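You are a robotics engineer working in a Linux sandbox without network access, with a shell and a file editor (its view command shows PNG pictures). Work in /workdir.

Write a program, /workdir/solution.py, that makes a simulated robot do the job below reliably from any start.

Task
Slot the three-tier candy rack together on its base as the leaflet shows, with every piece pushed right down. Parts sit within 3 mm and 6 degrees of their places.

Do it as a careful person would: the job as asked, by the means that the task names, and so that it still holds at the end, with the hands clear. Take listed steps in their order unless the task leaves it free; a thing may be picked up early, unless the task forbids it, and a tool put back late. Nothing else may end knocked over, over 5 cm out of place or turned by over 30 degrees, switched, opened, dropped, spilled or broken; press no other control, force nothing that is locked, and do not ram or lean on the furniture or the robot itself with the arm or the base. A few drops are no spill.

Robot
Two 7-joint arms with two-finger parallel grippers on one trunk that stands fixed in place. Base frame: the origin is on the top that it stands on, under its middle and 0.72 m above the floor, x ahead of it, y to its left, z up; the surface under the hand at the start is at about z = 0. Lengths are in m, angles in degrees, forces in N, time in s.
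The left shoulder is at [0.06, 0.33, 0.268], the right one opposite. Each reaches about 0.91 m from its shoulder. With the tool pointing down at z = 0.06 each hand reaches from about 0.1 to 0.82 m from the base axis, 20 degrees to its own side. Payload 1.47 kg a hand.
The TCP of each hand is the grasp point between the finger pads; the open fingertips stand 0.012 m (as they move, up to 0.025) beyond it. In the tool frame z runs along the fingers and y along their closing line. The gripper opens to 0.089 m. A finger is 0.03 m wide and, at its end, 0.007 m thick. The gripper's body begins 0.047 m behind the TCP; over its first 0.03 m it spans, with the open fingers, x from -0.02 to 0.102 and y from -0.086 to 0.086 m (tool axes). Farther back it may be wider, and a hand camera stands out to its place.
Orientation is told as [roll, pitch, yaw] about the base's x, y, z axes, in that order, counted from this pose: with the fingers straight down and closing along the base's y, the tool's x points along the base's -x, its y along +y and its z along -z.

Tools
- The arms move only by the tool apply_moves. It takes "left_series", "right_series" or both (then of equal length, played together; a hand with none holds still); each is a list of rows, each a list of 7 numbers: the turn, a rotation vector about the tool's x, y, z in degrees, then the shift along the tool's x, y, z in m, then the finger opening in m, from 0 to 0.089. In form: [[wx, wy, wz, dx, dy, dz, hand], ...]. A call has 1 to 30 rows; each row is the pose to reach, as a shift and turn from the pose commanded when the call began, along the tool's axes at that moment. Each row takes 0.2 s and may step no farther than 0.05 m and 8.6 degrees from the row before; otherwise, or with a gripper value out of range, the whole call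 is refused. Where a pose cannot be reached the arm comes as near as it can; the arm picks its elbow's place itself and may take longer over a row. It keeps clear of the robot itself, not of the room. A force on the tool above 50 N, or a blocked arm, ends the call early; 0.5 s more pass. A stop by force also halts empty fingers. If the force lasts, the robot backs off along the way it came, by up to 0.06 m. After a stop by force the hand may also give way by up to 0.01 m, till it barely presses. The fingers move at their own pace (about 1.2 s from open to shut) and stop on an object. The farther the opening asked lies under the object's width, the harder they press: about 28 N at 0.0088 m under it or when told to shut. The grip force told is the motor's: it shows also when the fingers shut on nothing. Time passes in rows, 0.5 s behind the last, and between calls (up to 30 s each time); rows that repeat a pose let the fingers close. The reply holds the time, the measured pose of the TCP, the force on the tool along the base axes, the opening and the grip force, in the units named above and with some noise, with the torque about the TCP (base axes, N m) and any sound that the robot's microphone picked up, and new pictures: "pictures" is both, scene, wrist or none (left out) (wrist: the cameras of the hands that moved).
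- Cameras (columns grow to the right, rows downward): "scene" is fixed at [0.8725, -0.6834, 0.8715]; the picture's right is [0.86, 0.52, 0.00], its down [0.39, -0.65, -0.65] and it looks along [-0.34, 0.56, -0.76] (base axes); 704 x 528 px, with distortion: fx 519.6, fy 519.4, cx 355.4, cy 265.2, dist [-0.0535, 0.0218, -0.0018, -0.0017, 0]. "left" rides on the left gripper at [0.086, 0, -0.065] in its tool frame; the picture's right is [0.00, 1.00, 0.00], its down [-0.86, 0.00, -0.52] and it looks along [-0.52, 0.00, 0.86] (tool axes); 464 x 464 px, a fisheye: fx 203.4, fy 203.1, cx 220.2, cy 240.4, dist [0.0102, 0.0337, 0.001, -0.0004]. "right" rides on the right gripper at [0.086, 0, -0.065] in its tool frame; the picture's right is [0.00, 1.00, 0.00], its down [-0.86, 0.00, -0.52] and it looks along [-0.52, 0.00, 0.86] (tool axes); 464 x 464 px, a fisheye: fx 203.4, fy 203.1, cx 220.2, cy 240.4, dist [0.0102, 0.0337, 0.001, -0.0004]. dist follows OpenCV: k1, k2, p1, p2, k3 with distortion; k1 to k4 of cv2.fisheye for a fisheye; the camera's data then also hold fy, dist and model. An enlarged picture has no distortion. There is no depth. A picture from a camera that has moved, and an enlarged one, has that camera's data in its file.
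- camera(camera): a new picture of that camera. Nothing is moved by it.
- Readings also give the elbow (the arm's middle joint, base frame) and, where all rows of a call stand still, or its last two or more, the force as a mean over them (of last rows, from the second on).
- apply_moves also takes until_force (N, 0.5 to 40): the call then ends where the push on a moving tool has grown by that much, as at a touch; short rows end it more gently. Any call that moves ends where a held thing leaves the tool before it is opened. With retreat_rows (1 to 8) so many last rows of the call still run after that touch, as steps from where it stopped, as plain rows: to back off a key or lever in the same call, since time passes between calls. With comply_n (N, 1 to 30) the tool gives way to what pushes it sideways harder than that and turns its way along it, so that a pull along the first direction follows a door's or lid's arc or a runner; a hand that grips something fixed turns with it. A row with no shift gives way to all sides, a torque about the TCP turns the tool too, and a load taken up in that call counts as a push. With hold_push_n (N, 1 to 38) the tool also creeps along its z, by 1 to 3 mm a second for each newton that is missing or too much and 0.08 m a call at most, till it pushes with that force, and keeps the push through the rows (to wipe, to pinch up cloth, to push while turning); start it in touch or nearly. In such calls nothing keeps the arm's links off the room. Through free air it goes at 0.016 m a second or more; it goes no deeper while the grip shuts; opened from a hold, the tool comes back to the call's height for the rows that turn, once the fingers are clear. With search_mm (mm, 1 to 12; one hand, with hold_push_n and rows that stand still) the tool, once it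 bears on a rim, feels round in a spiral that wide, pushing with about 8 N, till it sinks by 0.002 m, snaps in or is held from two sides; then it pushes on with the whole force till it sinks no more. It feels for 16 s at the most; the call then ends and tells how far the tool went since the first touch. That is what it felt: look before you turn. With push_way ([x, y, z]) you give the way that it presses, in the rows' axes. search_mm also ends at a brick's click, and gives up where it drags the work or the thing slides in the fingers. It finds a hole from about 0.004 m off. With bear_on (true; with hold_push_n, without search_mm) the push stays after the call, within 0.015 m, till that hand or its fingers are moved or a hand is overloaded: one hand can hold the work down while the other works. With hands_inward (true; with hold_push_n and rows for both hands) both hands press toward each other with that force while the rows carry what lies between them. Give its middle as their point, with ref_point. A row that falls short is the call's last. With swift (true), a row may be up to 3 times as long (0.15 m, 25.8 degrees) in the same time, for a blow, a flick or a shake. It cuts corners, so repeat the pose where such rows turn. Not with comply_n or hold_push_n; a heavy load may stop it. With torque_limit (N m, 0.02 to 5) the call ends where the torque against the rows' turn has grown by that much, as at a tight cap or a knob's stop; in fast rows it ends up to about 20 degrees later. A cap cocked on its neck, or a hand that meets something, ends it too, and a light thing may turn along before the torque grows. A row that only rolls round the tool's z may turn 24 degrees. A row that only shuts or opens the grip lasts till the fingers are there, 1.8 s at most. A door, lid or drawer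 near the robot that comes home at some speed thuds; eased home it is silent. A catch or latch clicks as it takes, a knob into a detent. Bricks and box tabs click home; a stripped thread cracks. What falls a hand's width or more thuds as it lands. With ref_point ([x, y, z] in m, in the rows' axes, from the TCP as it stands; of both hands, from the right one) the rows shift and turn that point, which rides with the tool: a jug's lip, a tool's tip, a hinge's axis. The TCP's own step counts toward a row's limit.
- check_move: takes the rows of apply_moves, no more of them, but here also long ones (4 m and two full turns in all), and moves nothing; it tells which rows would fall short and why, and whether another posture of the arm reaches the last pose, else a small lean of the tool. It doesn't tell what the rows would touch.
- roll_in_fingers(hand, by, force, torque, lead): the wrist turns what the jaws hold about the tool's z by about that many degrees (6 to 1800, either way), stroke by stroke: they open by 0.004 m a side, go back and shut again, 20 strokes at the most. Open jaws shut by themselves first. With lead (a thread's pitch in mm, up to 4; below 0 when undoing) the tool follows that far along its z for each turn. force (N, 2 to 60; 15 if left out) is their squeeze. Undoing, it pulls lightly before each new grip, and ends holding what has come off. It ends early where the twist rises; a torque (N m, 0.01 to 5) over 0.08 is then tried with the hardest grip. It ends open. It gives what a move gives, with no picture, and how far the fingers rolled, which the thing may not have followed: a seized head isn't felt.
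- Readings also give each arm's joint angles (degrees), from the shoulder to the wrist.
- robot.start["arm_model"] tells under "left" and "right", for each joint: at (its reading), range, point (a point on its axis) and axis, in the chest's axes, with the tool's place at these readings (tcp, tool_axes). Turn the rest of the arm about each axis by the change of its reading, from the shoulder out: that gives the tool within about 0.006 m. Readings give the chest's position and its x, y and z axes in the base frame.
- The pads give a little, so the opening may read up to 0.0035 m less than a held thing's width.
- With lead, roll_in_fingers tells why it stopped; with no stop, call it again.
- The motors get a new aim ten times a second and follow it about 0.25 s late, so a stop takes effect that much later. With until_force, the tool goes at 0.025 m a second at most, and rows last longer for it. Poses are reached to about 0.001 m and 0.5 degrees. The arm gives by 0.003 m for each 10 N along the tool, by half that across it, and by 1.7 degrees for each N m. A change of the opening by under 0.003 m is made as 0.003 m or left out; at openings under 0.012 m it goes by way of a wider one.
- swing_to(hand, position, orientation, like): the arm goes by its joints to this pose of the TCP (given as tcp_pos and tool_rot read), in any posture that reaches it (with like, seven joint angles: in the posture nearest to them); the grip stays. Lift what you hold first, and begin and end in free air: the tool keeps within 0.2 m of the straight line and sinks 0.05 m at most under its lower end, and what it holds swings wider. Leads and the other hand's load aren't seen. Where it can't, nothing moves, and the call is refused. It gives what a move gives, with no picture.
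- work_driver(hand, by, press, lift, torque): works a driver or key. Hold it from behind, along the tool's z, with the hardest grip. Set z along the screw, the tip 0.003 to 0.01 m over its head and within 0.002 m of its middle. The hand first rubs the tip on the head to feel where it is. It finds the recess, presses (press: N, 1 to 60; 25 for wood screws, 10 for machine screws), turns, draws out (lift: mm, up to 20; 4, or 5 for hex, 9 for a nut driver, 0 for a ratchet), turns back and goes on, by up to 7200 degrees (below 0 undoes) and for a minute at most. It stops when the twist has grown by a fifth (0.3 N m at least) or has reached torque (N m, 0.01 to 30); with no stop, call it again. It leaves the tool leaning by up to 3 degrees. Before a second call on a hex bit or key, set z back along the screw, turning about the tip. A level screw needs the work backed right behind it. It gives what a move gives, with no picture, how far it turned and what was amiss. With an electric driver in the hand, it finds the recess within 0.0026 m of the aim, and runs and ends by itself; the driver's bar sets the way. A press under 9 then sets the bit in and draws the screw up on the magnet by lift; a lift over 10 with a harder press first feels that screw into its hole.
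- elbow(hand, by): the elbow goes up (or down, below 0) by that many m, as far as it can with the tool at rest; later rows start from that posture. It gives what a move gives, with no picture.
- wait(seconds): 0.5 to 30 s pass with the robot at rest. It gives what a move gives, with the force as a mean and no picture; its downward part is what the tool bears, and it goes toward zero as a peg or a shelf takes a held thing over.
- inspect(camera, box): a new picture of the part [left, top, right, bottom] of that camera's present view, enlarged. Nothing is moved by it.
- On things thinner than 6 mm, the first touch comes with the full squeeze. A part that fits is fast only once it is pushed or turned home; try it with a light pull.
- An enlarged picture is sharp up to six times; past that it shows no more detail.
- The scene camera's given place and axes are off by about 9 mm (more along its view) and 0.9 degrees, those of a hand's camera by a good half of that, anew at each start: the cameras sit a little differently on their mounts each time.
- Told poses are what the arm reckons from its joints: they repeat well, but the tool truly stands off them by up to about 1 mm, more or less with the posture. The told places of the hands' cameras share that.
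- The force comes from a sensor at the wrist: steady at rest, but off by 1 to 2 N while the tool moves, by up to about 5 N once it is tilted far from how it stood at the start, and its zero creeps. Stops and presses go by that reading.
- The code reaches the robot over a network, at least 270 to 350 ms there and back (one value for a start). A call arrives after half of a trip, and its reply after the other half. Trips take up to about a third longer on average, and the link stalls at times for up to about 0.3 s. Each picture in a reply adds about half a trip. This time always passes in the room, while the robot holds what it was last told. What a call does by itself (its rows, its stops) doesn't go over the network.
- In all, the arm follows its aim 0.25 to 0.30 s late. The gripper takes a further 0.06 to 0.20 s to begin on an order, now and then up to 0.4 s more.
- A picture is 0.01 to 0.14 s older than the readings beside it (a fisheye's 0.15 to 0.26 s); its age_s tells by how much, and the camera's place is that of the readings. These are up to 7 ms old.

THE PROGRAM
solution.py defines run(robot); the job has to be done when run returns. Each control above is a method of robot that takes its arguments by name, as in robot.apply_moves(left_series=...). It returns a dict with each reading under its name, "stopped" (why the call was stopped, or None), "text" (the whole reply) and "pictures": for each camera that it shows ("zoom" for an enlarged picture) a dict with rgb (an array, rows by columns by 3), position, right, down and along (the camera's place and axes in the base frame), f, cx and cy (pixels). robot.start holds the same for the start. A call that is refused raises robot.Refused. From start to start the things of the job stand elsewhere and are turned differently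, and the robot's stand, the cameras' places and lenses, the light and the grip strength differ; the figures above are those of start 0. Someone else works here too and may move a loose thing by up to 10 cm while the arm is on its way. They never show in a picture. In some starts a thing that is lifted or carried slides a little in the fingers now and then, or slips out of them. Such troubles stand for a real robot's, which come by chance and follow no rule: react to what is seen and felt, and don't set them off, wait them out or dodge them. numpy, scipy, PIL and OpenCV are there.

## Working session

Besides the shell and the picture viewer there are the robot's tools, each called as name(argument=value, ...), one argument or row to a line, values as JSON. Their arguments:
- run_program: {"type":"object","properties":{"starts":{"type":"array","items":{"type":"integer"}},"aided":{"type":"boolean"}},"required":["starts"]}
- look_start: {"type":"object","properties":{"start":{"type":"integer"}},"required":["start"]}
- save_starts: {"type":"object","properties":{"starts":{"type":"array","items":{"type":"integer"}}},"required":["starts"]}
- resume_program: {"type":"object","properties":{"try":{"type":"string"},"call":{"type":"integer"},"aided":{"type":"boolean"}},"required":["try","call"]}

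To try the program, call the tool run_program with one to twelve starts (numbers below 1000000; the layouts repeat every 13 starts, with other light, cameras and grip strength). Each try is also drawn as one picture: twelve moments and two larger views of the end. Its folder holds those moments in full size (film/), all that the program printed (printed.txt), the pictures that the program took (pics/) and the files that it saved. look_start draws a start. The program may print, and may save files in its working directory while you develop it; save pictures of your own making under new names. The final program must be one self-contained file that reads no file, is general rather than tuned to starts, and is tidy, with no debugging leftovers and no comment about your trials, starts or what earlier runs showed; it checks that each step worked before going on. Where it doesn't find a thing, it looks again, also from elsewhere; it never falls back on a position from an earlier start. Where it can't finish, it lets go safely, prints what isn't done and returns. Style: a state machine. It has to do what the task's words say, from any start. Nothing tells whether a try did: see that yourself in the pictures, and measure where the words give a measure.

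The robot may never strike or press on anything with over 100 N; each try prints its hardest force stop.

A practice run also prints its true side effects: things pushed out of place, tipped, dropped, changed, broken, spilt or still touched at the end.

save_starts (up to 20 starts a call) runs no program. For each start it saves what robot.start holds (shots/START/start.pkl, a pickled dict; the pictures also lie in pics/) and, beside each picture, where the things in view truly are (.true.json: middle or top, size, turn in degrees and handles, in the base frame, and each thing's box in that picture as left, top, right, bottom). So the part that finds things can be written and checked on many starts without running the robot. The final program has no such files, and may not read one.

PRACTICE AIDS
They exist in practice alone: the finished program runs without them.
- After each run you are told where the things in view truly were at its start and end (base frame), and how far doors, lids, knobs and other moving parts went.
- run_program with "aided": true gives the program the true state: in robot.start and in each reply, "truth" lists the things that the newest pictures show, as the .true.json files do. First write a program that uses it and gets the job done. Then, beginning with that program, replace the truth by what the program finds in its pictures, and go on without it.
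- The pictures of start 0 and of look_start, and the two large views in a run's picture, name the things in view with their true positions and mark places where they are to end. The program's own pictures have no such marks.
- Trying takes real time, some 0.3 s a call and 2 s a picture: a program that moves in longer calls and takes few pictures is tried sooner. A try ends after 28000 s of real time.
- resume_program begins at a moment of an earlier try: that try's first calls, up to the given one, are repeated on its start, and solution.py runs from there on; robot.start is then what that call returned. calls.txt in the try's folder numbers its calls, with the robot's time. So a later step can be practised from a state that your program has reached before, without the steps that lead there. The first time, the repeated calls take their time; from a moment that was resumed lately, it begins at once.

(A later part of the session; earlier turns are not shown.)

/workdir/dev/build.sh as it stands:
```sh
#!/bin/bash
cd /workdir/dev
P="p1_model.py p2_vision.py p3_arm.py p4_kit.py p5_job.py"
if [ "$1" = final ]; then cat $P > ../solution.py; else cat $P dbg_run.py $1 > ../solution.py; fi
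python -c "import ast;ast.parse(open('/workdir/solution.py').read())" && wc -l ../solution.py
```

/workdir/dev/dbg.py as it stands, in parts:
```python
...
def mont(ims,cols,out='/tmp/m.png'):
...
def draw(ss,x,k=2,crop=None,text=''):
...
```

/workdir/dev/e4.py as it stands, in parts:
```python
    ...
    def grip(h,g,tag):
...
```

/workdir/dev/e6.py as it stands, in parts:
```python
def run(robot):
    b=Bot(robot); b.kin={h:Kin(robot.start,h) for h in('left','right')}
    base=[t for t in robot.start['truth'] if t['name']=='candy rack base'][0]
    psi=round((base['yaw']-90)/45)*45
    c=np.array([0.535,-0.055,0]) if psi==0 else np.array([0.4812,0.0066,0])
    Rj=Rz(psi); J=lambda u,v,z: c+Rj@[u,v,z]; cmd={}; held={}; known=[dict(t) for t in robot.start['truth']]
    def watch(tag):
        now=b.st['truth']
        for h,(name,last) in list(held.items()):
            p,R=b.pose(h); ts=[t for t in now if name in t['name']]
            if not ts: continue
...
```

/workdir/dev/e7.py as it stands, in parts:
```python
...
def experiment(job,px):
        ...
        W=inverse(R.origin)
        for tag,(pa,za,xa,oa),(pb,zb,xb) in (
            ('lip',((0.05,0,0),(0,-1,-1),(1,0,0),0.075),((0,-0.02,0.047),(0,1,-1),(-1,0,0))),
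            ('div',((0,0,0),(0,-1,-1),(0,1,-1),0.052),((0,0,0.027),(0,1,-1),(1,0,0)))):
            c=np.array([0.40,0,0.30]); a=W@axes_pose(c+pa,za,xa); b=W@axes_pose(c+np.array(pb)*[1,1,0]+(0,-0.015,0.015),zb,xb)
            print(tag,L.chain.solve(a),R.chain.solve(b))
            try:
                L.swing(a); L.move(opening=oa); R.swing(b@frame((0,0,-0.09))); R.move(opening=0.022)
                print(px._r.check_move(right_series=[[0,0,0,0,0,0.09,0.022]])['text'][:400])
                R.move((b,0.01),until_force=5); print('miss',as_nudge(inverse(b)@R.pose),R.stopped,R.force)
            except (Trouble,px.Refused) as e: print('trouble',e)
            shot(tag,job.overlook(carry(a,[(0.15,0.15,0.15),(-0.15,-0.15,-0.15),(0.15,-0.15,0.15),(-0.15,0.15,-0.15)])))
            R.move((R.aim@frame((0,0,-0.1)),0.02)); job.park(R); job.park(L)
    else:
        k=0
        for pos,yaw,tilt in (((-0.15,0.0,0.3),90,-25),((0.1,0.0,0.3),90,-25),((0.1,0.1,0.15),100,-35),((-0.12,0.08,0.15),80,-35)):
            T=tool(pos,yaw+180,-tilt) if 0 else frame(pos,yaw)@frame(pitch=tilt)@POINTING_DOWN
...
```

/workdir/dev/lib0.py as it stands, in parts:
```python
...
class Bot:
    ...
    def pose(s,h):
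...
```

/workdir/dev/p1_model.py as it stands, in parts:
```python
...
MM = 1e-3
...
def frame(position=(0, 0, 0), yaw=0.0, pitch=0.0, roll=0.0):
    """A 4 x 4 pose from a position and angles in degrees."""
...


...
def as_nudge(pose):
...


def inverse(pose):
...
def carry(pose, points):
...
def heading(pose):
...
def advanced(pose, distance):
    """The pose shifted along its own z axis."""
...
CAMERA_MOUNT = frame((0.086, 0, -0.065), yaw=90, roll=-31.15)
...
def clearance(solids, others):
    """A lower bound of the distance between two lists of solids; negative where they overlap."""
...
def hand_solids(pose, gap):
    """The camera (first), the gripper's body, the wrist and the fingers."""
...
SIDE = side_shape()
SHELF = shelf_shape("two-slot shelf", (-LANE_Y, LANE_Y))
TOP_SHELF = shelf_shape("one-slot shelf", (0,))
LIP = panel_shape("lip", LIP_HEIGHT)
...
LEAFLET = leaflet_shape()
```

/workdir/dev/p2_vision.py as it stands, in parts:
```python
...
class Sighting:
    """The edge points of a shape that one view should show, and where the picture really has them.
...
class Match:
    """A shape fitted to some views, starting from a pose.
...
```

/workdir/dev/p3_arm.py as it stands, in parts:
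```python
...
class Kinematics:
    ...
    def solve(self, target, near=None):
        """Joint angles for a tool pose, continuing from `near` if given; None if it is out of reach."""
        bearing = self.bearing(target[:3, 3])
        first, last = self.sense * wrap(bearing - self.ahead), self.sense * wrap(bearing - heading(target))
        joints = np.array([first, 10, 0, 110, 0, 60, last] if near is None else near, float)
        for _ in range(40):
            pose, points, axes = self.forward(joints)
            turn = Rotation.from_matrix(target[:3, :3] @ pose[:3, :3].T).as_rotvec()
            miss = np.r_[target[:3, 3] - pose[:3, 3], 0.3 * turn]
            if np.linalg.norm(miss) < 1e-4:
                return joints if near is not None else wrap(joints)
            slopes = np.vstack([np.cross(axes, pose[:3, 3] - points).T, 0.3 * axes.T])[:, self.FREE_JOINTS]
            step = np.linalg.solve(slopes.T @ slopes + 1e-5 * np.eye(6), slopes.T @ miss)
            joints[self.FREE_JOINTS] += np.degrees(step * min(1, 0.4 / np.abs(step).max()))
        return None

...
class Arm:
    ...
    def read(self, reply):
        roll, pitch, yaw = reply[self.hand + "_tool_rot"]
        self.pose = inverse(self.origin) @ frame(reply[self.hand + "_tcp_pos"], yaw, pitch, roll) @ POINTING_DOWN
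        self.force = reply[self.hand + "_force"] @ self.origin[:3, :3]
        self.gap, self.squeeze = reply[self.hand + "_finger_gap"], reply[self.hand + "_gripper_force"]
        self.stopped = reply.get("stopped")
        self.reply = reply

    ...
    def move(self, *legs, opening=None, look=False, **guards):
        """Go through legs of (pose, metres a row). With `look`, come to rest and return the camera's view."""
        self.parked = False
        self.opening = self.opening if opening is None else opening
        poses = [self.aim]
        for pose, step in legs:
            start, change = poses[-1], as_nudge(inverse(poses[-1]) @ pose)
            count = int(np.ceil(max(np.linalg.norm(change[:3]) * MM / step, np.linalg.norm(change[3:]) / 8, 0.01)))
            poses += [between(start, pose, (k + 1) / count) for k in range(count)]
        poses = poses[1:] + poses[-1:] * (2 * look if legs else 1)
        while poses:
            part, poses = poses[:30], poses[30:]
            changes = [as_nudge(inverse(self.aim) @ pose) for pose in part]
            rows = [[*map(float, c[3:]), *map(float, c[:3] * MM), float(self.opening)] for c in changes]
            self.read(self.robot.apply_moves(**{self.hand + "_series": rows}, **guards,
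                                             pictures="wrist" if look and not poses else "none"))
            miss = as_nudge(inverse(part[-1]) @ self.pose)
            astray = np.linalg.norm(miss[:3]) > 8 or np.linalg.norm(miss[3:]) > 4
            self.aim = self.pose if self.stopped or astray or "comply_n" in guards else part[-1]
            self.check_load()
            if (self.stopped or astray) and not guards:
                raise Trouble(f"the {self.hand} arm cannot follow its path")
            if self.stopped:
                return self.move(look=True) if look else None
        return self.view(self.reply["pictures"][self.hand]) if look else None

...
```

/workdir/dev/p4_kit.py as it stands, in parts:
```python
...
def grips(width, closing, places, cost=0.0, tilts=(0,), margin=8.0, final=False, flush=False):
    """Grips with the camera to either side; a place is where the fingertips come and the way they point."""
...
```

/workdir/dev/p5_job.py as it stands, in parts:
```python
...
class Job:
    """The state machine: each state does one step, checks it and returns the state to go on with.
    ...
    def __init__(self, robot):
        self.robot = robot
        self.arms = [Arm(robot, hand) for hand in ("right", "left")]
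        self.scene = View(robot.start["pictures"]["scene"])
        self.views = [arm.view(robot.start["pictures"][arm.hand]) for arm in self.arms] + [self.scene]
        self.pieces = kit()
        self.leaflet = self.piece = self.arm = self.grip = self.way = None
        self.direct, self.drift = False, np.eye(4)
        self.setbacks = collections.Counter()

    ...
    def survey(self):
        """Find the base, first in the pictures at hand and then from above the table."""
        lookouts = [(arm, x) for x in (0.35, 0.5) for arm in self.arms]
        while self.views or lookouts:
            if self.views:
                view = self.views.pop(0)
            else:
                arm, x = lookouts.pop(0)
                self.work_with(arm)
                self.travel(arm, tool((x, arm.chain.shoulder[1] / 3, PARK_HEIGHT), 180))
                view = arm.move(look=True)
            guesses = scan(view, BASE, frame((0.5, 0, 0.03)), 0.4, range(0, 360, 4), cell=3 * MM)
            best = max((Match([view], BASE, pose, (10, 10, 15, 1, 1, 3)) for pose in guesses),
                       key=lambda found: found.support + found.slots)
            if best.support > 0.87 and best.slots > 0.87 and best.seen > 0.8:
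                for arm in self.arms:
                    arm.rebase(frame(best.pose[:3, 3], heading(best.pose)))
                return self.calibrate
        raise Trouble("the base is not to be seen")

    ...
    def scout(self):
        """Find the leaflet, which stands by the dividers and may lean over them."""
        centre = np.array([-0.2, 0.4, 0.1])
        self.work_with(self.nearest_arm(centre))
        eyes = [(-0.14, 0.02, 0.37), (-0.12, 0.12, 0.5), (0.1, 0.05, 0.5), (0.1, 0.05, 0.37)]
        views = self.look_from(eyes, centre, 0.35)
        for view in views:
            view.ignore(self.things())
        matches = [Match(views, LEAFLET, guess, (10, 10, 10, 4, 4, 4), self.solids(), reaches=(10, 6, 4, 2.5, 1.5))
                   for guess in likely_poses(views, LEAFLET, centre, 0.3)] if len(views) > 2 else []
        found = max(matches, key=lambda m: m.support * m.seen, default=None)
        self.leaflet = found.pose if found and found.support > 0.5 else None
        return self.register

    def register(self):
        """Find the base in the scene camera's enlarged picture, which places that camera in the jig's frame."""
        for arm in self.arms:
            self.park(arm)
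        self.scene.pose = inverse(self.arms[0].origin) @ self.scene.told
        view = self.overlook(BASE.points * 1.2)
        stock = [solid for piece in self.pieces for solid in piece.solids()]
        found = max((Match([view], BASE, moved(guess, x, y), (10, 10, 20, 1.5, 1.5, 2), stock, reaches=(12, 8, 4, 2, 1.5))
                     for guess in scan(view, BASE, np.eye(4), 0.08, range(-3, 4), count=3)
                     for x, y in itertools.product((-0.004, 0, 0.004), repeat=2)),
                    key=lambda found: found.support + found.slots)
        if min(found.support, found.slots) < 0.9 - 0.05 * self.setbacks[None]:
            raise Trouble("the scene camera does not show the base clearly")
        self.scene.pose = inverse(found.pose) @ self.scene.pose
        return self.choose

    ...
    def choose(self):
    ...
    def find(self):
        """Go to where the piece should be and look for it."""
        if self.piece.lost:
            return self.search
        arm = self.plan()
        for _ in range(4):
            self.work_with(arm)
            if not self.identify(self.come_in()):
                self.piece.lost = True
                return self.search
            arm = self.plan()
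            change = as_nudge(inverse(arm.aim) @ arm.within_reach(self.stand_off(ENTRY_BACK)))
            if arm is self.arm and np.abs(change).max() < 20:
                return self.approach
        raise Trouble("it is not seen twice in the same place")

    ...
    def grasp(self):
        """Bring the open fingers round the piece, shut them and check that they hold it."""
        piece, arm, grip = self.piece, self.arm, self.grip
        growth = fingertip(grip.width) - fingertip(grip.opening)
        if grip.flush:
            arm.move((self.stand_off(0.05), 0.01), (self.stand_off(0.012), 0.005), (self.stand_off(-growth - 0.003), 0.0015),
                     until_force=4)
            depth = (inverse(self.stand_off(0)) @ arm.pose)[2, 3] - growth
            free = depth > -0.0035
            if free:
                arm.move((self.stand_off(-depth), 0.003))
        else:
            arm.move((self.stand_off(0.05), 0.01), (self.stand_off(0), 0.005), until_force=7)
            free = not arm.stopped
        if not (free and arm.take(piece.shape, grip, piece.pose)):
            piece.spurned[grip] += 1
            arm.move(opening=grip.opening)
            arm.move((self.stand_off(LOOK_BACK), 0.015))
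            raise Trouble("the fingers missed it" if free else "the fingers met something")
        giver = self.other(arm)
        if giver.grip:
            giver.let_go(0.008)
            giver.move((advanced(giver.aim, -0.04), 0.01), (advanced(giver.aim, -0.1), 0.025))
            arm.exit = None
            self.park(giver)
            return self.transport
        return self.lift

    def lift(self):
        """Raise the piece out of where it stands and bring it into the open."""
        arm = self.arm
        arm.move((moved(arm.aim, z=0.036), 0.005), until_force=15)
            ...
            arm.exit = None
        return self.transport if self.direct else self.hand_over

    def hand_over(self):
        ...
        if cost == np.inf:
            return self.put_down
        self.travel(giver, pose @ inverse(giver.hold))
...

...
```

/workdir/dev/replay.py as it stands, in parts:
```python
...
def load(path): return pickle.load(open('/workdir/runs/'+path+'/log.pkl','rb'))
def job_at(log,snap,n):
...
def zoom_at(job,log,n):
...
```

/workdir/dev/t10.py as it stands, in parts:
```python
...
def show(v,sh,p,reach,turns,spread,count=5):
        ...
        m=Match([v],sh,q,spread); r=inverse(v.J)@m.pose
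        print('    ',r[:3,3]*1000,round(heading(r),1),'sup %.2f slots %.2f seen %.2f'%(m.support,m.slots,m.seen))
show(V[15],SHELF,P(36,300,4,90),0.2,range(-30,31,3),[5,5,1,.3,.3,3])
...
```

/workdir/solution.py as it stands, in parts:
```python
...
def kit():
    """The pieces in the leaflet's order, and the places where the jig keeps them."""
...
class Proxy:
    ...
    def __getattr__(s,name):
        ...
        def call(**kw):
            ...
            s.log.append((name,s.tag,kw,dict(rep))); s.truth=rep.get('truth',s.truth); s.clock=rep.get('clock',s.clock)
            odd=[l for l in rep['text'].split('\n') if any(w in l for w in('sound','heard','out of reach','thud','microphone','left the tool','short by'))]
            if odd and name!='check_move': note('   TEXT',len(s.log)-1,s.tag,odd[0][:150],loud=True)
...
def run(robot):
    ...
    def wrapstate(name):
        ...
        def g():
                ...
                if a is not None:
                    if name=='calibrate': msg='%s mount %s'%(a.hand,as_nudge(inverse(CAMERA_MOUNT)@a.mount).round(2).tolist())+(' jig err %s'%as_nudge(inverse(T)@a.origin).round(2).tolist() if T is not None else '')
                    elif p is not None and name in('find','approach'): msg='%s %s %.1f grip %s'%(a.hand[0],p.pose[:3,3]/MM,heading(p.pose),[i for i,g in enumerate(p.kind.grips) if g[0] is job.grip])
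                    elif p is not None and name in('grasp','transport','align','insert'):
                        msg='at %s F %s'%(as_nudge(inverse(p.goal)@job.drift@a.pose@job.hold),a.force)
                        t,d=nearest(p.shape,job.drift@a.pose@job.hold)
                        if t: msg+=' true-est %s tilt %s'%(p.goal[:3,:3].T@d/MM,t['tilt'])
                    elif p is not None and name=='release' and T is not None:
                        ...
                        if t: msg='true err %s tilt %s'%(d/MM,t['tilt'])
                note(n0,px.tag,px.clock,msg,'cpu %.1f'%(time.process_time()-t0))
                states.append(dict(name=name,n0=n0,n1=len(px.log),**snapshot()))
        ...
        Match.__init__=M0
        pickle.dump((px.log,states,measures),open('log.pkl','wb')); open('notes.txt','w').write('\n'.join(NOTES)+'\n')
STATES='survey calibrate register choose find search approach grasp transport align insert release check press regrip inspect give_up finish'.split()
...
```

```bash
cd /workdir/dev; sed -i 's/< 0.9 - 0.05 \* self.setbacks\[None\]/< 0.93 - 0.02 * self.setbacks[None]/' p5_job.py
cat > dbg_run.py <<'E'


# ======== debugging wrapper (not part of the final program)
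import pickle, time, traceback, sys
np.set_printoptions(precision=1,suppress=True,linewidth=200)
NOTES=[]; HOOK=[None]; DROP=[None]; SETUP=[]; print_=print
class Halt(Exception): pass
def note(*a,loud=False):
    t=' '.join(str(x) for x in a); NOTES.append(t)
    if loud: print_(t)
def print(*a,**k): note(*a,loud=True)
class Proxy:
    def __init__(s,robot):
        s._r=robot; s.Refused=robot.Refused; s.log=[]; s.truth=robot.start.get('truth'); s.clock=0; s.tag=''
        s.start={k:v for k,v in robot.start.items() if k!='truth'}; s.log.append(('start','',{},dict(robot.start)))
    def __getattr__(s,name):
        def call(**kw):
            if DROP[0] and name=='apply_moves':
                rep=DROP[0](kw)
                if rep: return rep
            return s.raw(name,**kw)
        return call
    def raw(s,name,**kw):
        try: rep=getattr(s._r,name)(**kw)
        except s.Refused as e: note('   REFUSED',name,s.tag,str(e)[:200],loud=True); raise
        s.log.append((name,s.tag,kw,dict(rep))); s.truth=rep.get('truth',s.truth); s.clock=rep.get('clock',s.clock)
        odd=[l for l in rep['text'].split('\n') if any(w in l for w in('sound','heard','out of reach','thud','microphone','left the tool','short by'))]
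        if odd and name!='check_move': note('   TEXT',len(s.log)-1,s.tag,odd[0][:150],loud='left the tool' in odd[0])
        if HOOK[0]: HOOK[0]()
        return {k:v for k,v in rep.items() if k!='truth'}
def true_jig(truth):
    b=[t for t in truth if t['name']=='candy rack base'][0]; psi=round((b['yaw']-90)/45)*45
    return frame((0.535,-0.055,0.029)) if psi==0 else frame((0.4812,0.0066,0.029),psi)
TNAME={'side':'side','two-slot shelf':'shelf','one-slot shelf':'shelf','lip':'lip','header':'header','divider':'divider','leaflet':'leaflet'}
def centre_of(shape): return np.array({'side':(0,0,55),'lip':(0,0,37.5),'header':(0,0,56),'divider':(0,0,9),'leaflet':(0,96,100)}.get(shape.name,(0,0,-4.5)))*MM
def run(robot):
    px=Proxy(robot); job=Job(px); T=true_jig(px.truth) if px.truth else None; states=[]; known=[dict(t) for t in px.truth or []]; measures=[]
    px.T=T; px.first=px.truth
    def nearest(shape,pose):
        if T is None: return None,None
        c=carry(pose,centre_of(shape)); ts=[t for t in px.truth or [] if TNAME[shape.name] in t['name']]
        if not ts: return None,None
        t=min(ts,key=lambda t:np.linalg.norm(carry(inverse(T),t['centre'])-c)); return t,(carry(inverse(T),t['centre'])-c)
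    def err(shape,pose):
        t,d=nearest(shape,pose); return ' true-est %s tilt %s'%(d/MM,t['tilt']) if t else ''
    def hook():
        st=px.tag.split(' ')[0]
        if px.truth and st in('find','approach','calibrate','survey','register','grasp','search','scout','inspect') and not any(a.grip for a in job.arms):
            for t in px.truth:
                ks=[k for k in known if k['name']==t['name']]; d=min([np.linalg.norm(np.array(k['centre'])-t['centre']) for k in ks] or [0])
                done=any(q.done and TNAME[q.shape.name] in t['name'] and np.linalg.norm(carry(T@q.goal,centre_of(q.shape))-t['centre'])<0.0025 for q in job.pieces)
                if d>0.003 and not done: note('   MOVED',len(px.log)-1,px.tag,t['name'],'to',carry(inverse(T),t['centre'])/MM,round(t['yaw']-heading(T)),t['tilt'],'by',round(d*1000),loud=True)
                if d>0.003 or not ks: known.append(dict(t))
    HOOK[0]=hook
    def gr(g): return None if g is None else (g.pose,g.ways,g.width/MM,(g.opening-g.width)/2/MM,g.cost,g.final,g.flush)
    def snapshot():
        p,a=job.piece,job.arm
        return dict(piece=job.pieces.index(p) if p else None,hand=a.hand if a else None,drift=job.drift,grip=gr(job.grip),scene=job.scene.pose,
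                    holds={x.hand:(gr(x.grip),x.slip.copy()) for x in job.arms},leaflet=job.leaflet,way=job.way,direct=job.direct,
                    loose=[q.loose for q in job.pieces],lost=[q.lost for q in job.pieces],
                    poses=[q.pose for q in job.pieces],goals=[q.goal for q in job.pieces],done=[q.done for q in job.pieces],cal={x.hand:(x.mount,x.origin) for x in job.arms})
    def angles(p): return Rotation.from_matrix(p[:3,:3]).as_euler('xyz',degrees=True).round()
    def wrapstate(name):
        f=getattr(job,name)
        def g():
            px.tag=name+' '+(job.piece.name if job.piece else ''); n0=len(px.log); t0=time.process_time(); before=snapshot()
            try: return f()
            finally:
                p,a=job.piece,job.arm; msg=''
                if a is not None:
                    if name=='calibrate': msg='%s mount %s'%(a.hand,as_nudge(inverse(CAMERA_MOUNT)@a.mount).round(2).tolist())+(' jig err %s'%as_nudge(inverse(T)@a.origin).round(2).tolist() if T is not None else '')
                    elif name=='scout': msg='leaflet '+('%s %s'%(job.leaflet[:3,3]/MM,angles(job.leaflet))+err(LEAFLET,job.leaflet) if job.leaflet is not None else 'NONE')
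                    elif p is not None and name in('find','approach','search','hand_over','put_down'):
                        g_=job.grip; msg='%s %s %s %s'%(a.hand[0],p.pose[:3,3]/MM,angles(p.pose),'LOST' if p.lost else 'loose'*p.loose)+err(p.shape,p.pose)
                        if g_ in p.kind.grips and name!='search': msg+=' grip %d w%d %s'%(p.kind.grips.index(g_),g_.width/MM,'direct' if job.direct else 'INDIRECT')
                    elif p is not None and a.grip: msg='at %s F %s'%(as_nudge(inverse(p.goal)@job.drift@a.pose@a.hold),a.force)+err(p.shape,job.drift@a.pose@a.hold)
                    elif p is not None and name=='release': msg=err(p.shape,p.goal)
                note(n0,px.tag,px.clock,msg,'cpu %.1f'%(time.process_time()-t0),loud=name in LOUD)
                states.append(dict(name=name,n0=n0,n1=len(px.log),before=before,**snapshot()))
        setattr(job,name,g)
    for f in SETUP: f(job,px)
    for n in STATES:
        if hasattr(job,n): wrapstate(n)
    m0=job.measure
    def measure(*a,**k):
        measures.append(dict(n=len(px.log)-1,**snapshot())); r=m0(*a,**k)
        note('      measure',len(px.log)-1,'slip',job.arm.slip,'drift',as_nudge(inverse(job.arm.pose)@job.drift@job.arm.pose),'q %.2f'%r); return r
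    job.measure=measure
    M0=Match.__init__
    def minit(s,*a,**k):
        M0(s,*a,**k)
        if px.tag.split(' ')[0] not in('survey','calibrate','search','register','scout'): note('      match',s.shape.name,s.change,'err',s.errors,'sup %.2f slots %.2f seen %.2f'%(s.support,s.slots,s.seen))
    Match.__init__=minit
    try: job.run()
    except Halt as e: note('halt',e,loud=True)
    except Exception: note(traceback.format_exc(),loud=True)
    finally:
        Match.__init__=M0
        if T is not None and all(p.done for p in job.pieces):
            es=[nearest(p.shape,p.goal) for p in job.pieces]
            note('TRUE worst %.1f mm, tilt %s, clock %d'%(max(np.abs(d).max()/MM if t else 99 for t,d in es),max(t['tilt'] if t else 99 for t,d in es),px.clock),loud=True)
        pickle.dump((px.log,states,measures),open('log.pkl','wb')); open('notes.txt','w').write('\n'.join(NOTES)+'\n')
STATES='survey calibrate scout register choose find search approach grasp lift hand_over put_down transport align insert release recover inspect give_up finish'.split()
LOUD=['search','hand_over','put_down']
def seed_of(px): return int(px.start['pictures']['scene']['rgb'].astype(np.int64).sum())
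def drops(choose):
    """choose(rng,job) -> {piece name: rows of carrying after which the fingers are opened}"""
    def setup(job,px):
        plan=choose(np.random.default_rng(seed_of(px)),job)
        def hook(kw):
            p=job.piece
            if p is None or p.name not in plan or px.tag.split(' ')[0] not in('lift','transport','align') or not job.arm.grip: return None
            key=job.arm.hand+'_series'; rows=kw.get(key)
            if rows is None: return None
            if plan[p.name]>=len(rows): plan[p.name]-=len(rows); return None
            k=plan.pop(p.name); shut=rows[0][6]
            px.raw('apply_moves',**{key:[r if i<k else r[:6]+[job.arm.grip.width+0.014] for i,r in enumerate(rows[:k+4])]},pictures='none')
            rep=px.raw('apply_moves',**{key:[[0]*6+[shut]]},pictures='none'); rep['stopped']='dropped on purpose'
            note('   DROP',len(px.log)-1,px.tag,'tool at',carry(inverse(job.arm.origin),rep[job.arm.hand+'_tcp_pos'])/MM,loud=True)
            return rep
        DROP[0]=hook
    SETUP.append(setup)
def halt_when(test):
    def setup(job,px):
        f=job.choose
        def g():
            if test(job): raise Halt()
            return f()
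        job.choose=g
    SETUP.append(setup)
E
cat > x1.py <<'E'
drops(lambda rng,job:{'left side':int(rng.integers(14,26))})
halt_when(lambda job:job.pieces[0].done)
LOUD+=['scout']
E
./build.sh x1.py
```

```text
1826 ../solution.py
```

run_program(
  starts=[0,1,8,9],
  aided=true,
)

```text
start 0: the program ran to its end; ended at 224 s after 98 calls; force stops 0; side effects: none; picture: runs/017_start0/film.png
truly, at the start (base frame, m): stepped rack side middle [0.457, -0.355, 0.083], turned 90.0 degrees; stepped rack side middle [0.405, -0.355, 0.083], turned 90.0 degrees; slotted rack shelf middle [0.656, 0.245, 0.029], turned 90.0 degrees; slotted rack shelf middle [0.486, 0.245, 0.029], turned 90.0 degrees; slotted rack shelf middle [0.571, 0.245, 0.029], turned 90.0 degrees; rack lip middle [0.665, -0.355, 0.052], turned 90.0 degrees; rack lip middle [0.613, -0.355, 0.052], turned 90.0 degrees; rack lip middle [0.561, -0.355, 0.052], turned 90.0 degrees; rack header middle [0.509, -0.355, 0.07], turned 90.0 degrees; lane divider middle [0.405, 0.153, 0.033], turned 180.0 degrees; lane divider middle [0.405, 0.199, 0.033], turned 180.0 degrees; lane divider middle [0.405, 0.245, 0.033], turned 180.0 degrees; lane divider middle [0.405, 0.291, 0.033], turned 180.0 degrees; lane divider middle [0.405, 0.337, 0.033], turned 180.0 degrees; candy rack leaflet middle [0.249, 0.238, 0.133], turned 90.0 degrees; candy rack base middle [0.535, -0.055, 0.022], turned 90.0 degrees
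truly, at the end (base frame, m): stepped rack side middle [0.458, -0.355, 0.083], turned 90.0 degrees; stepped rack side middle [0.535, 0.045, 0.084], turned -180.0 degrees; slotted rack shelf middle [0.656, 0.245, 0.029], turned 90.0 degrees; slotted rack shelf middle [0.486, 0.245, 0.029], turned 90.0 degrees; slotted rack shelf middle [0.571, 0.245, 0.029], turned 90.0 degrees; rack lip middle [0.665, -0.355, 0.052], turned 90.0 degrees; rack lip middle [0.613, -0.355, 0.052], turned 90.0 degrees; rack lip middle [0.561, -0.355, 0.052], turned 90.0 degrees; rack header middle [0.509, -0.355, 0.07], turned 90.0 degrees; lane divider middle [0.405, 0.153, 0.033], turned 180.0 degrees; lane divider middle [0.405, 0.199, 0.033], turned 180.0 degrees; lane divider middle [0.405, 0.245, 0.033], turned 180.0 degrees; lane divider middle [0.405, 0.291, 0.033], turned 180.0 degrees; lane divider middle [0.405, 0.337, 0.033], turned 180.0 degrees; candy rack base middle [0.535, -0.055, 0.022], turned 90.0 degrees; rack jig board middle [0.535, -0.055, 0.023], turned 90.0 degrees
17 scout  67.5 leaflet NONE cpu 7.2
   DROP 37 transport left side tool at [ -69.6 -115.5  248.9]
left side: it slipped out of the fingers
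   MOVED 39 search left side stepped rack side to [-130. -124.   -1.] 115 77 by 184
39 search left side 119.7 r [-177.7 -148.6  -13.9] [-76.  -6. -65.] loose true-est [-0.1  0.6  0. ] tilt 77 cpu 10.1
62 hand_over left side 162.0 l [-155.8   -0.9  269.6] [-45.   0.   0.] loose true-est [ 0.5  1.  -0.5] tilt 45 grip 9 w9 direct cpu 1.0
left side: the fingers met something
77 hand_over left side 187.0 l [-124.9   -9.4  260.6] [-45.   1.  -0.] loose true-est [ 0.5  0.7 -0.7] tilt 45 grip 15 w9 direct cpu 1.1
halt

start 1: the program ran to its end; ended at 248 s after 106 calls; force stops 0; side effects: none; picture: runs/017_start1/film.png
truly, at the start (base frame, m): stepped rack side middle [0.214, -0.15, 0.083], turned 45.0 degrees; stepped rack side middle [0.177, -0.113, 0.083], turned 45.0 degrees; slotted rack shelf middle [0.779, 0.134, 0.029], turned 45.0 degrees; slotted rack shelf middle [0.658, 0.254, 0.029], turned 45.0 degrees; slotted rack shelf middle [0.718, 0.194, 0.029], turned 45.0 degrees; rack lip middle [0.361, -0.297, 0.052], turned 45.0 degrees; rack lip middle [0.324, -0.26, 0.052], turned 45.0 degrees; rack lip middle [0.287, -0.223, 0.052], turned 45.0 degrees; rack header middle [0.25, -0.187, 0.07], turned 45.0 degrees; lane divider middle [0.536, 0.246, 0.033], turned 135.0 degrees; lane divider middle [0.569, 0.279, 0.033], turned 135.0 degrees; lane divider middle [0.601, 0.311, 0.033], turned 135.0 degrees; lane divider middle [0.634, 0.344, 0.033], turned 135.0 degrees; lane divider middle [0.666, 0.376, 0.033], turned 135.0 degrees; candy rack base middle [0.481, 0.007, 0.022], turned 45.0 degrees; rack jig board middle [0.481, 0.007, 0.023], turned 45.0 degrees
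truly, at the end (base frame, m): stepped rack side middle [0.214, -0.15, 0.083], turned 45.0 degrees; stepped rack side middle [0.552, 0.078, 0.084], turned 135.0 degrees; slotted rack shelf middle [0.779, 0.134, 0.029], turned 45.0 degrees; slotted rack shelf middle [0.658, 0.254, 0.029], turned 45.0 degrees; slotted rack shelf middle [0.718, 0.194, 0.029], turned 45.0 degrees; rack lip middle [0.361, -0.297, 0.052], turned 45.0 degrees; rack lip middle [0.324, -0.26, 0.052], turned 45.0 degrees; rack lip middle [0.287, -0.223, 0.052], turned 45.0 degrees; rack header middle [0.25, -0.187, 0.07], turned 45.0 degrees; lane divider middle [0.536, 0.246, 0.033], turned 135.0 degrees; lane divider middle [0.569, 0.279, 0.033], turned 135.0 degrees; lane divider middle [0.601, 0.311, 0.033], turned 135.0 degrees; lane divider middle [0.634, 0.344, 0.033], turned 135.0 degrees; lane divider middle [0.666, 0.376, 0.033], turned 135.0 degrees; candy rack base middle [0.481, 0.007, 0.022], turned 45.0 degrees; rack jig board middle [0.481, 0.007, 0.023], turned 45.0 degrees
16 scout  68.3 leaflet [-202.4  379.6  -28. ] [-0. -0. 93.] cpu 10.1
   DROP 40 transport left side tool at [  0.3 100.4 249.1]
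left side: it slipped out of the fingers
   MOVED 42 search left side stepped rack side to [ 10.9 114.7   7. ] 167 88 by 426
42 search left side 133.3 l [-1.3 60.1  4. ] [-88.  -0. -12.] loose true-est [0.3 0.9 0.8] tilt 88 cpu 15.2
69 hand_over left side 182.4 r [-106.1  -35.7  269.6] [ -45.    0. -135.] loose true-est [-0.9 -0.2  0.6] tilt 45 grip 8 w9 direct cpu 0.9
left side: the fingers met something
84 hand_over left side 207.8 r [-133.6  -51.2  260.4] [ -45.    0. -135.] loose true-est [-0.3 -0.3  0.7] tilt 45 grip 14 w9 direct cpu 0.8
halt

start 8: the program ran to its end; ended at 251 s after 105 calls; force stops 0; side effects: none; picture: runs/017_start8/film.png
truly, at the start (base frame, m): stepped rack side middle [0.214, -0.15, 0.083], turned 45.0 degrees; stepped rack side middle [0.177, -0.113, 0.083], turned 45.0 degrees; slotted rack shelf middle [0.779, 0.134, 0.029], turned 45.0 degrees; slotted rack shelf middle [0.657, 0.252, 0.029], turned 45.0 degrees; slotted rack shelf middle [0.718, 0.194, 0.029], turned 45.0 degrees; rack lip middle [0.361, -0.297, 0.052], turned 45.0 degrees; rack lip middle [0.324, -0.26, 0.052], turned 45.0 degrees; rack lip middle [0.287, -0.223, 0.052], turned 45.0 degrees; rack header middle [0.25, -0.187, 0.07], turned 45.0 degrees; lane divider middle [0.536, 0.246, 0.033], turned 135.0 degrees; lane divider middle [0.569, 0.279, 0.033], turned 135.0 degrees; lane divider middle [0.6, 0.309, 0.033], turned 136.0 degrees; candy rack leaflet middle [0.575, 0.482, 0.093], turned 152.0 degrees; candy rack base middle [0.481, 0.007, 0.022], turned 45.0 degrees; rack jig board middle [0.481, 0.007, 0.023], turned 45.0 degrees
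truly, at the end (base frame, m): stepped rack side middle [0.214, -0.15, 0.083], turned 45.0 degrees; stepped rack side middle [0.552, 0.078, 0.084], turned 135.0 degrees; slotted rack shelf middle [0.779, 0.134, 0.029], turned 45.0 degrees; slotted rack shelf middle [0.657, 0.252, 0.029], turned 45.0 degrees; slotted rack shelf middle [0.718, 0.194, 0.029], turned 45.0 degrees; rack lip middle [0.361, -0.297, 0.052], turned 45.0 degrees; rack lip middle [0.324, -0.26, 0.052], turned 45.0 degrees; rack lip middle [0.287, -0.223, 0.052], turned 45.0 degrees; rack header middle [0.25, -0.187, 0.07], turned 45.0 degrees; lane divider middle [0.536, 0.246, 0.033], turned 135.0 degrees; lane divider middle [0.569, 0.279, 0.033], turned 135.0 degrees; lane divider middle [0.6, 0.309, 0.033], turned 135.0 degrees; candy rack base middle [0.481, 0.007, 0.022], turned 45.0 degrees; rack jig board middle [0.481, 0.007, 0.023], turned 45.0 degrees; candy rack leaflet middle [0.575, 0.482, 0.093], turned 152.0 degrees
17 scout  69.3 leaflet [-308.6  528.1  160.7] [ -90.   -0. -163.] cpu 10.5
   DROP 40 transport left side tool at [-10.7  69.4 248.8]
left side: it slipped out of the fingers
   MOVED 42 search left side stepped rack side to [ 4.5 37.6  5. ] 152 90 by 351
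42 search left side 133.7 l [-21.5 -11.8   4.1] [-90.  -0. -28.] loose true-est [0.2 0.8 0.5] tilt 90 cpu 14.8
69 hand_over left side 184.5 r [-105.8  -36.8  269.1] [ -45.    0. -135.] loose true-est [-0.8  0.3  0.2] tilt 45 grip 8 w9 direct cpu 1.0
left side: the fingers met something
84 hand_over left side 210.3 r [-134.   -53.2  259.2] [ -45.   -0. -135.] loose true-est [-0.7  0.8 -0.2] tilt 45 grip 14 w9 direct cpu 0.9
halt

start 9: the program ran to its end; ended at 276 s after 110 calls; force stops 0; side effects: none; picture: runs/017_start9/film.png
truly, at the start (base frame, m): stepped rack side middle [0.214, -0.15, 0.083], turned 45.0 degrees; stepped rack side middle [0.177, -0.113, 0.083], turned 45.0 degrees; slotted rack shelf middle [0.779, 0.132, 0.029], turned 45.0 degrees; slotted rack shelf middle [0.659, 0.253, 0.029], turned 45.0 degrees; slotted rack shelf middle [0.719, 0.193, 0.029], turned 45.0 degrees; rack lip middle [0.361, -0.297, 0.052], turned 45.0 degrees; rack lip middle [0.324, -0.261, 0.052], turned 45.0 degrees; rack lip middle [0.287, -0.224, 0.052], turned 45.0 degrees; rack header middle [0.251, -0.187, 0.07], turned 45.0 degrees; lane divider middle [0.537, 0.245, 0.033], turned 135.0 degrees; lane divider middle [0.57, 0.278, 0.033], turned 135.0 degrees; lane divider middle [0.603, 0.31, 0.033], turned 135.0 degrees; lane divider middle [0.636, 0.342, 0.033], turned 135.0 degrees; lane divider middle [0.665, 0.37, 0.036], turned 137.0 degrees; candy rack base middle [0.481, 0.006, 0.022], turned 45.0 degrees; rack jig board middle [0.482, 0.006, 0.023], turned 45.0 degrees
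truly, at the end (base frame, m): stepped rack side middle [0.214, -0.15, 0.083], turned 45.0 degrees; stepped rack side middle [0.552, 0.077, 0.084], turned 135.0 degrees; slotted rack shelf middle [0.779, 0.132, 0.029], turned 45.0 degrees; slotted rack shelf middle [0.659, 0.253, 0.029], turned 45.0 degrees; slotted rack shelf middle [0.719, 0.193, 0.029], turned 45.0 degrees; rack lip middle [0.361, -0.297, 0.052], turned 45.0 degrees; rack lip middle [0.324, -0.261, 0.052], turned 45.0 degrees; rack lip middle [0.287, -0.224, 0.052], turned 45.0 degrees; rack header middle [0.251, -0.187, 0.07], turned 45.0 degrees; lane divider middle [0.537, 0.245, 0.033], turned 135.0 degrees; lane divider middle [0.57, 0.278, 0.033], turned 135.0 degrees; lane divider middle [0.603, 0.31, 0.033], turned 135.0 degrees; lane divider middle [0.636, 0.342, 0.033], turned 135.0 degrees; lane divider middle [0.665, 0.371, 0.035], turned 135.0 degrees; candy rack base middle [0.481, 0.006, 0.022], turned 45.0 degrees; rack jig board middle [0.482, 0.006, 0.023], turned 45.0 degrees
16 scout  68.2 leaflet [-220.5  598.4  118.2] [ -5.  34. -98.] cpu 10.2
   DROP 41 transport left side tool at [-21.4  33.4 248.6]
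left side: it slipped out of the fingers
   MOVED 43 search left side stepped rack side to [ -4.  -27.4   5. ] 141 90 by 286
43 search left side 145.7 l [-39.3 -70.9   3.2] [-90.  -0. -39.] loose true-est [0.8 0.6 1.8] tilt 90 cpu 12.6
70 hand_over left side 195.7 r [-106.8  -37.7  268.7] [ -45.   -0. -135.] loose true-est [ 0.2  0.8 -0.5] tilt 45 grip 8 w9 direct cpu 1.1
   TEXT 79 grasp left side stopped in row 1 (left hand): the held thing left the tool; the commanded pose is now the measured one
left side: the right arm cannot follow its path
   TEXT 81 recover left side stopped in row 5 (right hand): the held thing left the tool; the commanded pose is now the measured one
left side: the right arm cannot follow its path
87 hand_over left side 231.8 r [-136.3  -51.9  261.4] [ -44.   -0. -134.] loose true-est [ 0.2  0.4 -0.7] tilt 44 grip 14 w9 direct cpu 0.9
halt
```

```bash
cd /workdir/runs; sed -n '/search left/,$p' 017_start1/notes.txt | cut -c1-190; cat > /tmp/b.py <<'E'
exec(open('/workdir/dev/replay.py').read())
for r,ns in (('017_start1',range(76,82)),('017_start9',range(77,86))):
    log,states,ms=load(r)
    for n in ns:
        l=log[n]; k=[k for k in l[2] if 'series' in k]
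        print(n,l[0],l[1],k,len(l[2][k[0]]) if k else '',{a:b for a,b in l[2].items() if 'series' not in a and a!='like'} if l[0]!='swing_to' else '',l[3].get('stopped'),[(l[3].get(h+'_force'),l[3].get(h+'_finger_gap')) for h in('left','right')])
E
python /tmp/b.py | cut -c1-330
```

```text
   MOVED 42 search left side stepped rack side to [ 10.9 114.7   7. ] 167 88 by 426
42 search left side 133.3 l [-1.3 60.1  4. ] [-88.  -0. -12.] loose true-est [0.3 0.9 0.8] tilt 88 cpu 15.2
      match side [ 0.1 -0.4  0.  -0.3  0.   0. ] err [0.  0.1 0.  0.1 0.  0.1] sup 0.77 slots 0.00 seen 0.62
59 find left side 153.3 l [-1.2 60.1  4.5] [-88.  -0. -13.] loose true-est [0.2 0.9 0.6] tilt 88 grip 52 w30 INDIRECT cpu 0.9
      match side [ 0.1 -0.2 -0.  -0.1  0.   0.1] err [0.  0.1 0.  0.1 0.  0.1] sup 0.75 slots 0.00 seen 0.59
62 approach left side 156.7 l [-1.2 60.1  4.6] [-88.   0. -13.] loose true-est [0.1 1.  0.5] tilt 88 grip 52 w30 INDIRECT cpu 0.6
64 grasp left side 166.1 at [ -1.  -40.    4.6 -87.7   9.6  -9.8] F [-0.2  0.2  0.3] true-est [-0.7  0.3  0.5] tilt 88 cpu 0.0
67 lift left side 170.2 at [ -3.2 -45.1 156.2 -87.7   9.7  -9.9] F [-0.2  0.5 -1.4] true-est [-0.7  0.5  1. ] tilt 88 cpu 0.0
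      match side [ 0.4 -1.3  0.7  0.2 -0.3 -0.2] err [0.1 0.2 0.1 0.1 0.1 0.1] sup 0.81 slots 0.00 seen 0.41
      match side [-0.9  0.5 -0.7 -0.2  0.3  0.2] err [0.1 0.2 0.1 0.1 0.1 0. ] sup 0.78 slots 0.00 seen 0.39
69 hand_over left side 182.4 r [-106.1  -35.7  269.6] [ -45.    0. -135.] loose true-est [-0.9 -0.2  0.6] tilt 45 grip 8 w9 direct cpu 0.9
      match side [ 0.1  0.   0.1  0.1 -0.1 -0. ] err [0.1 0.2 0.1 0.1 0.1 0. ] sup 0.77 slots 0.00 seen 0.39
75 approach left side 185.3 r [-106.1  -35.8  269.6] [ -45.   -0. -135.] loose true-est [-0.9 -0.1  0.5] tilt 45 grip 8 w9 direct cpu 0.4
77 grasp left side 191.1  cpu 0.0
left side: the fingers met something
80 recover left side 196.6 at [-107.4 -134.2  266.4  -22.2   52.2 -126.4] F [ 0.   0.7 -1.4] true-est [-0.7  0.1  1.7] tilt 45 cpu 0.0
83 lift left side 199.1 at [-107.4 -134.5  302.6  -22.2   52.3 -126.3] F [ 0.5  0.4 -1.2] true-est [-0.7  0.5  1.6] tilt 45 cpu 0.0
      match side [ 0.3 -1.3  0.6  0.1 -0.2 -0.2] err [0.1 0.2 0.1 0.1 0.1 0.1] sup 0.81 slots 0.00 seen 0.40
      match side [-1.1  0.8 -0.9 -0.1  0.4  0.2] err [0.1 0.2 0.1 0.1 0.1 0. ] sup 0.73 slots 0.00 seen 0.39
84 hand_over left side 207.8 r [-133.6  -51.2  260.4] [ -45.    0. -135.] loose true-est [-0.3 -0.3  0.7] tilt 45 grip 14 w9 direct cpu 0.8
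      match side [ 1.  -0.4  0.8  0.3 -0.3 -0.1] err [0.1 0.1 0.1 0.1 0.1 0. ] sup 0.62 slots 0.00 seen 0.40
90 approach left side 210.6 r [-134.2  -52.2  261.2] [ -45.   -0. -135.] loose true-est [ 0.2  0.4 -0.3] tilt 45 grip 14 w9 direct cpu 0.4
92 grasp left side 223.4 at [-134.3 -152.   261.4  -21.8   52.2 -126.4] F [ 0.4 -0.6  0.2] true-est [-0.4  1.   0.7] tilt 45 cpu 0.0
      measure 98 slip [ 0.  -0.6 -0.8 -0.1 -0.   0.1] drift [ 0.6  1.2 -0.8  0.1 -0.1  0. ] q 0.76
97 transport left side 228.8 at [  0.2 -19.9 230.6  -0.2  -0.3  -0.3] F [0.  0.1 0.4] true-est [-1.1 -0.2 -0.6] tilt 0 cpu 1.9
      measure 101 slip [ 0.4 -0.5 -1.4 -0.1 -0.1  0.1] drift [ 0.   1.4  0.1  0.2  0.  -0. ] q 0.81
99 align left side 236.2 at [-0.7  0.1 23.1 -0.2  0.   0. ] F [ 0.1 -0.1 -0. ] true-est [-0.5 -0.5 -0.1] tilt 0 cpu 1.9
102 insert left side 243.3 at [-0.2  0.7  0.6 -0.2  0.   0. ] F [-0.4  0.1  0.8] true-est [-0.2 -0.3 -0.6] tilt 0 cpu 0.0
      match side [-0.3 -0.3 -0.1 -0.1  0.1 -0. ] err [0.1 0.1 0.1 0.  0.  0. ] sup 0.73 slots 0.00 seen 0.61
      match side [ -0.3  -0.3 -12.1  -0.1   0.1  -0. ] err [0.1 0.1 0.1 0.  0.  0. ] sup 0.74 slots 0.00 seen 0.61
104 release left side 246.9  true-est [-0.4  0.6  0. ] tilt 0 cpu 0.4
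107 choose left side 246.9  cpu 0.0
halt 
76 inspect approach left side []  {'camera': 'right', 'box': [83, 94, 353, 364]} None [(None, None), (None, None)]
77 apply_moves grasp left side ['right_series'] 12 {'until_force': 7, 'pictures': 'none'} stopped in row 6 (right hand): the force on the tool changed by as much as was asked (hand on the other arm); the commanded pose now lies on the row's line, as far along as the tool got [([-0.5, -0.3, 0.2], 0.0299), ([1.2, 0.8, -1.1], 0.024
78 apply_moves grasp left side ['right_series'] 1 {'pictures': 'none'} None [([-2.0, -0.3, 0.2], 0.0299), ([2.6, 0.7, -1.4], 0.0249)]
79 apply_moves grasp left side ['right_series'] 2 {'pictures': 'none'} None [([0.3, 0.2, -1.3], 0.0299), ([0.1, 0.1, 0.1], 0.0249)]
80 wait recover left side []  {'seconds': 1} None [([0.5, 0.5, -1.4], 0.0299), ([0.1, 0.3, -0.2], 0.0249)]
81 apply_moves recover left side ['right_series'] 4 {'pictures': 'none'} None [([0.5, 0.4, -1.1], 0.0299), ([0.1, -0.1, -0.2], 0.0249)]
77 inspect approach left side []  {'camera': 'right', 'box': [92, 104, 350, 363]} None [(None, None), (None, None)]
78 apply_moves grasp left side ['right_series'] 14 {'until_force': 7, 'pictures': 'none'} None [([1.2, 4.7, -5.6], 0.03), ([-1.2, -4.4, 5.1], 0.0252)]
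79 apply_moves grasp left side ['right_series'] 1 {'pictures': 'none'} stopped in row 1 (left hand): the held thing left the tool; the commanded pose is now the measured one [([0.5, 0.9, -1.9], 0.03), ([-0.4, -0.7, 1.5], 0.0087)]
80 wait recover left side []  {'seconds': 1} None [([0.4, 0.2, -0.8], 0.03), ([-0.5, 0.3, 0.1], 0.0087)]
81 apply_moves recover left side ['right_series'] 6 {'pictures': 'none'} stopped in row 5 (right hand): the held thing left the tool; the commanded pose is now the measured one [([0.5, -0.3, -1.0], 0.03), ([-0.4, 0.4, 0.6], 0.0)]
82 wait recover left side []  {'seconds': 1} None [([0.4, -0.1, -0.9], 0.03), ([-0.2, 0.4, 0.7], 0.0)]
83 apply_moves recover left side ['right_series'] 2 {'pictures': 'none'} None [([0.5, -0.2, -0.9], 0.03), ([-0.4, 0.3, 0.4], 0.0)]
84 apply_moves recover left side ['right_series'] 3 {'pictures': 'none'} None [([0.7, -0.2, -0.9], 0.03), ([-0.6, 0.4, 0.6], 0.0)]
85 swing_to recover left side []   None [([0.5, -0.2, -0.9], 0.03), ([-0.8, 0.2, 0.4], 0.0)]
```

View /workdir/runs/017_start9/film.png

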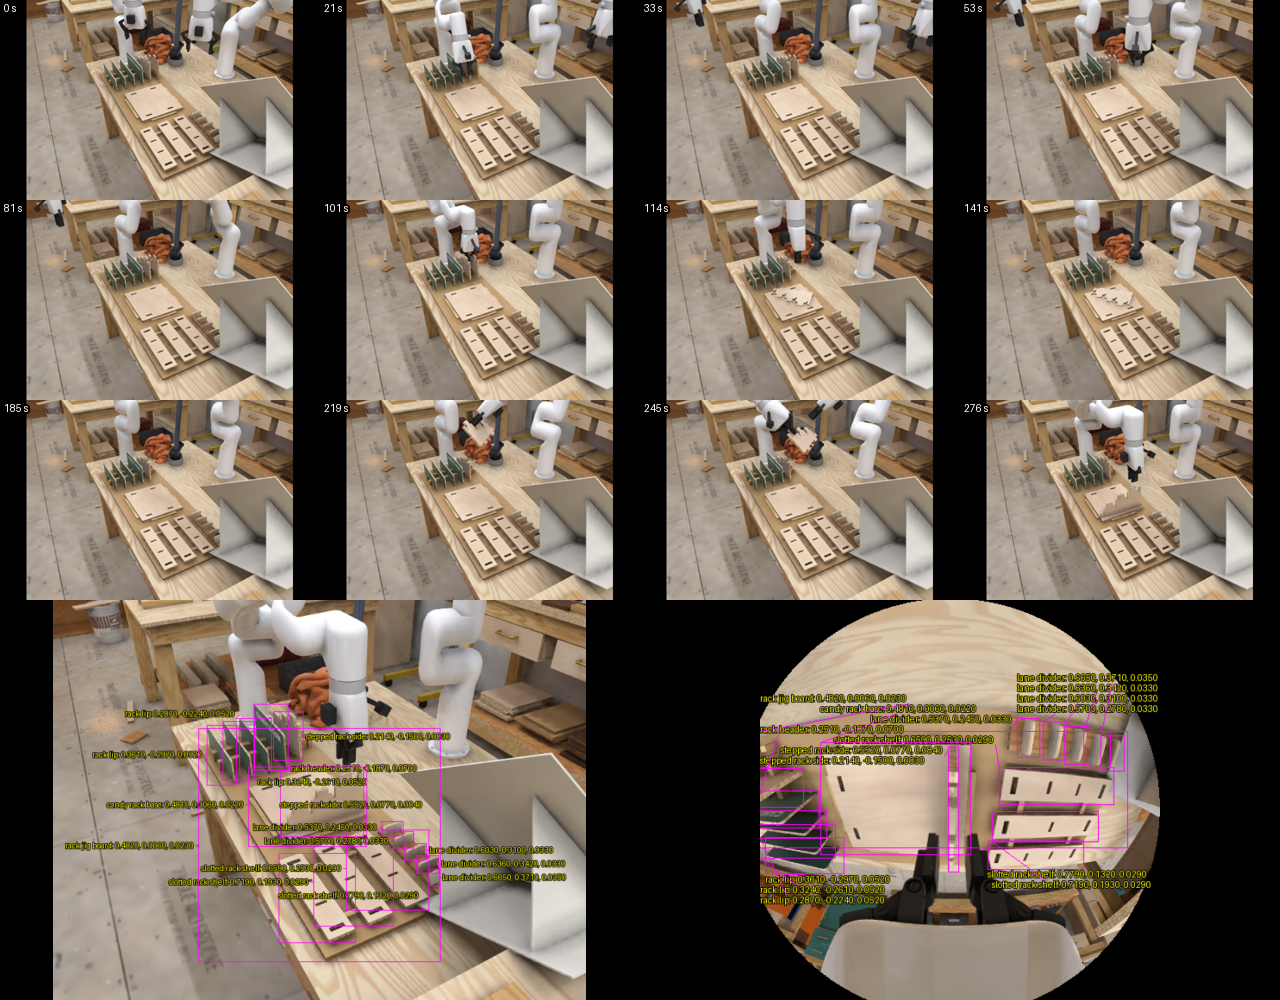

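```bash
cd /workdir/dev; cat > /tmp/b.py <<'E'
exec(open('/workdir/dev/replay.py').read())
P=kit(); k=P[0].kind
g=k.grips[52]; print(g.pose[:3,3]/MM,g.pose[:3,2],g.pose[:3,0])
for i in (8,9,14,15,2,3):
    o=k.grips[i]; print(i,o.pose[:3,3]/MM,o.pose[:3,0],[round(clearance(hand_solids(advanced(o.pose,-b),o.opening),hand_solids(g.pose,w))/MM,1) for w in (g.width,g.opening) for b in (0,0.015,0.03,0.05)])
ims=[]
for s in (0,1,8,9):
    log,states,ms=load('017_start%d'%s); st=[x for x in states if x['name']=='scout'][0]; job=job_at(log,st,st['n1']-1)
    V=[zoom_at(job,log,n) for n in range(st['n0'],st['n1']) if log[n][0]=='inspect']
    for v in V:
        im=draw([Sighting(v,LEAFLET,lambda x:inverse(v.pose)@job.leaflet)],None,0.7) if job.leaflet is not None else big(v,0.7)
        ims.append(im)
mont(ims,4)
E
python /tmp/b.py
```

```text
[  0.   -20.08  92.5 ] [0. 1. 0.] [0. 0. 1.]
8 [ 0.    0.   85.34] [-1.  0.  0.] [-1.0, -1.0, -1.0, 2.5, 3.0, 3.0, 3.0, 3.0]
9 [ 0.    0.   85.34] [1. 0. 0.] [-1.0, -1.0, -1.0, 2.5, 3.0, 3.0, 3.0, 3.0]
14 [-62.     0.   110.34] [-1.  0.  0.] [16.8, 16.8, 16.8, 27.5, 13.0, 13.0, 15.0, 27.5]
15 [-62.     0.   110.34] [1. 0. 0.] [16.8, 16.8, 16.8, 27.5, 13.0, 13.0, 15.0, 27.5]
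2 [62.    0.   60.34] [-1.  0.  0.] [-2.0, 4.5, 7.8, 16.8, -2.0, 3.5, 7.8, 13.0]
3 [62.    0.   60.34] [1. 0. 0.] [-2.0, 4.5, 7.8, 16.8, -2.0, 3.5, 7.8, 13.0]
```

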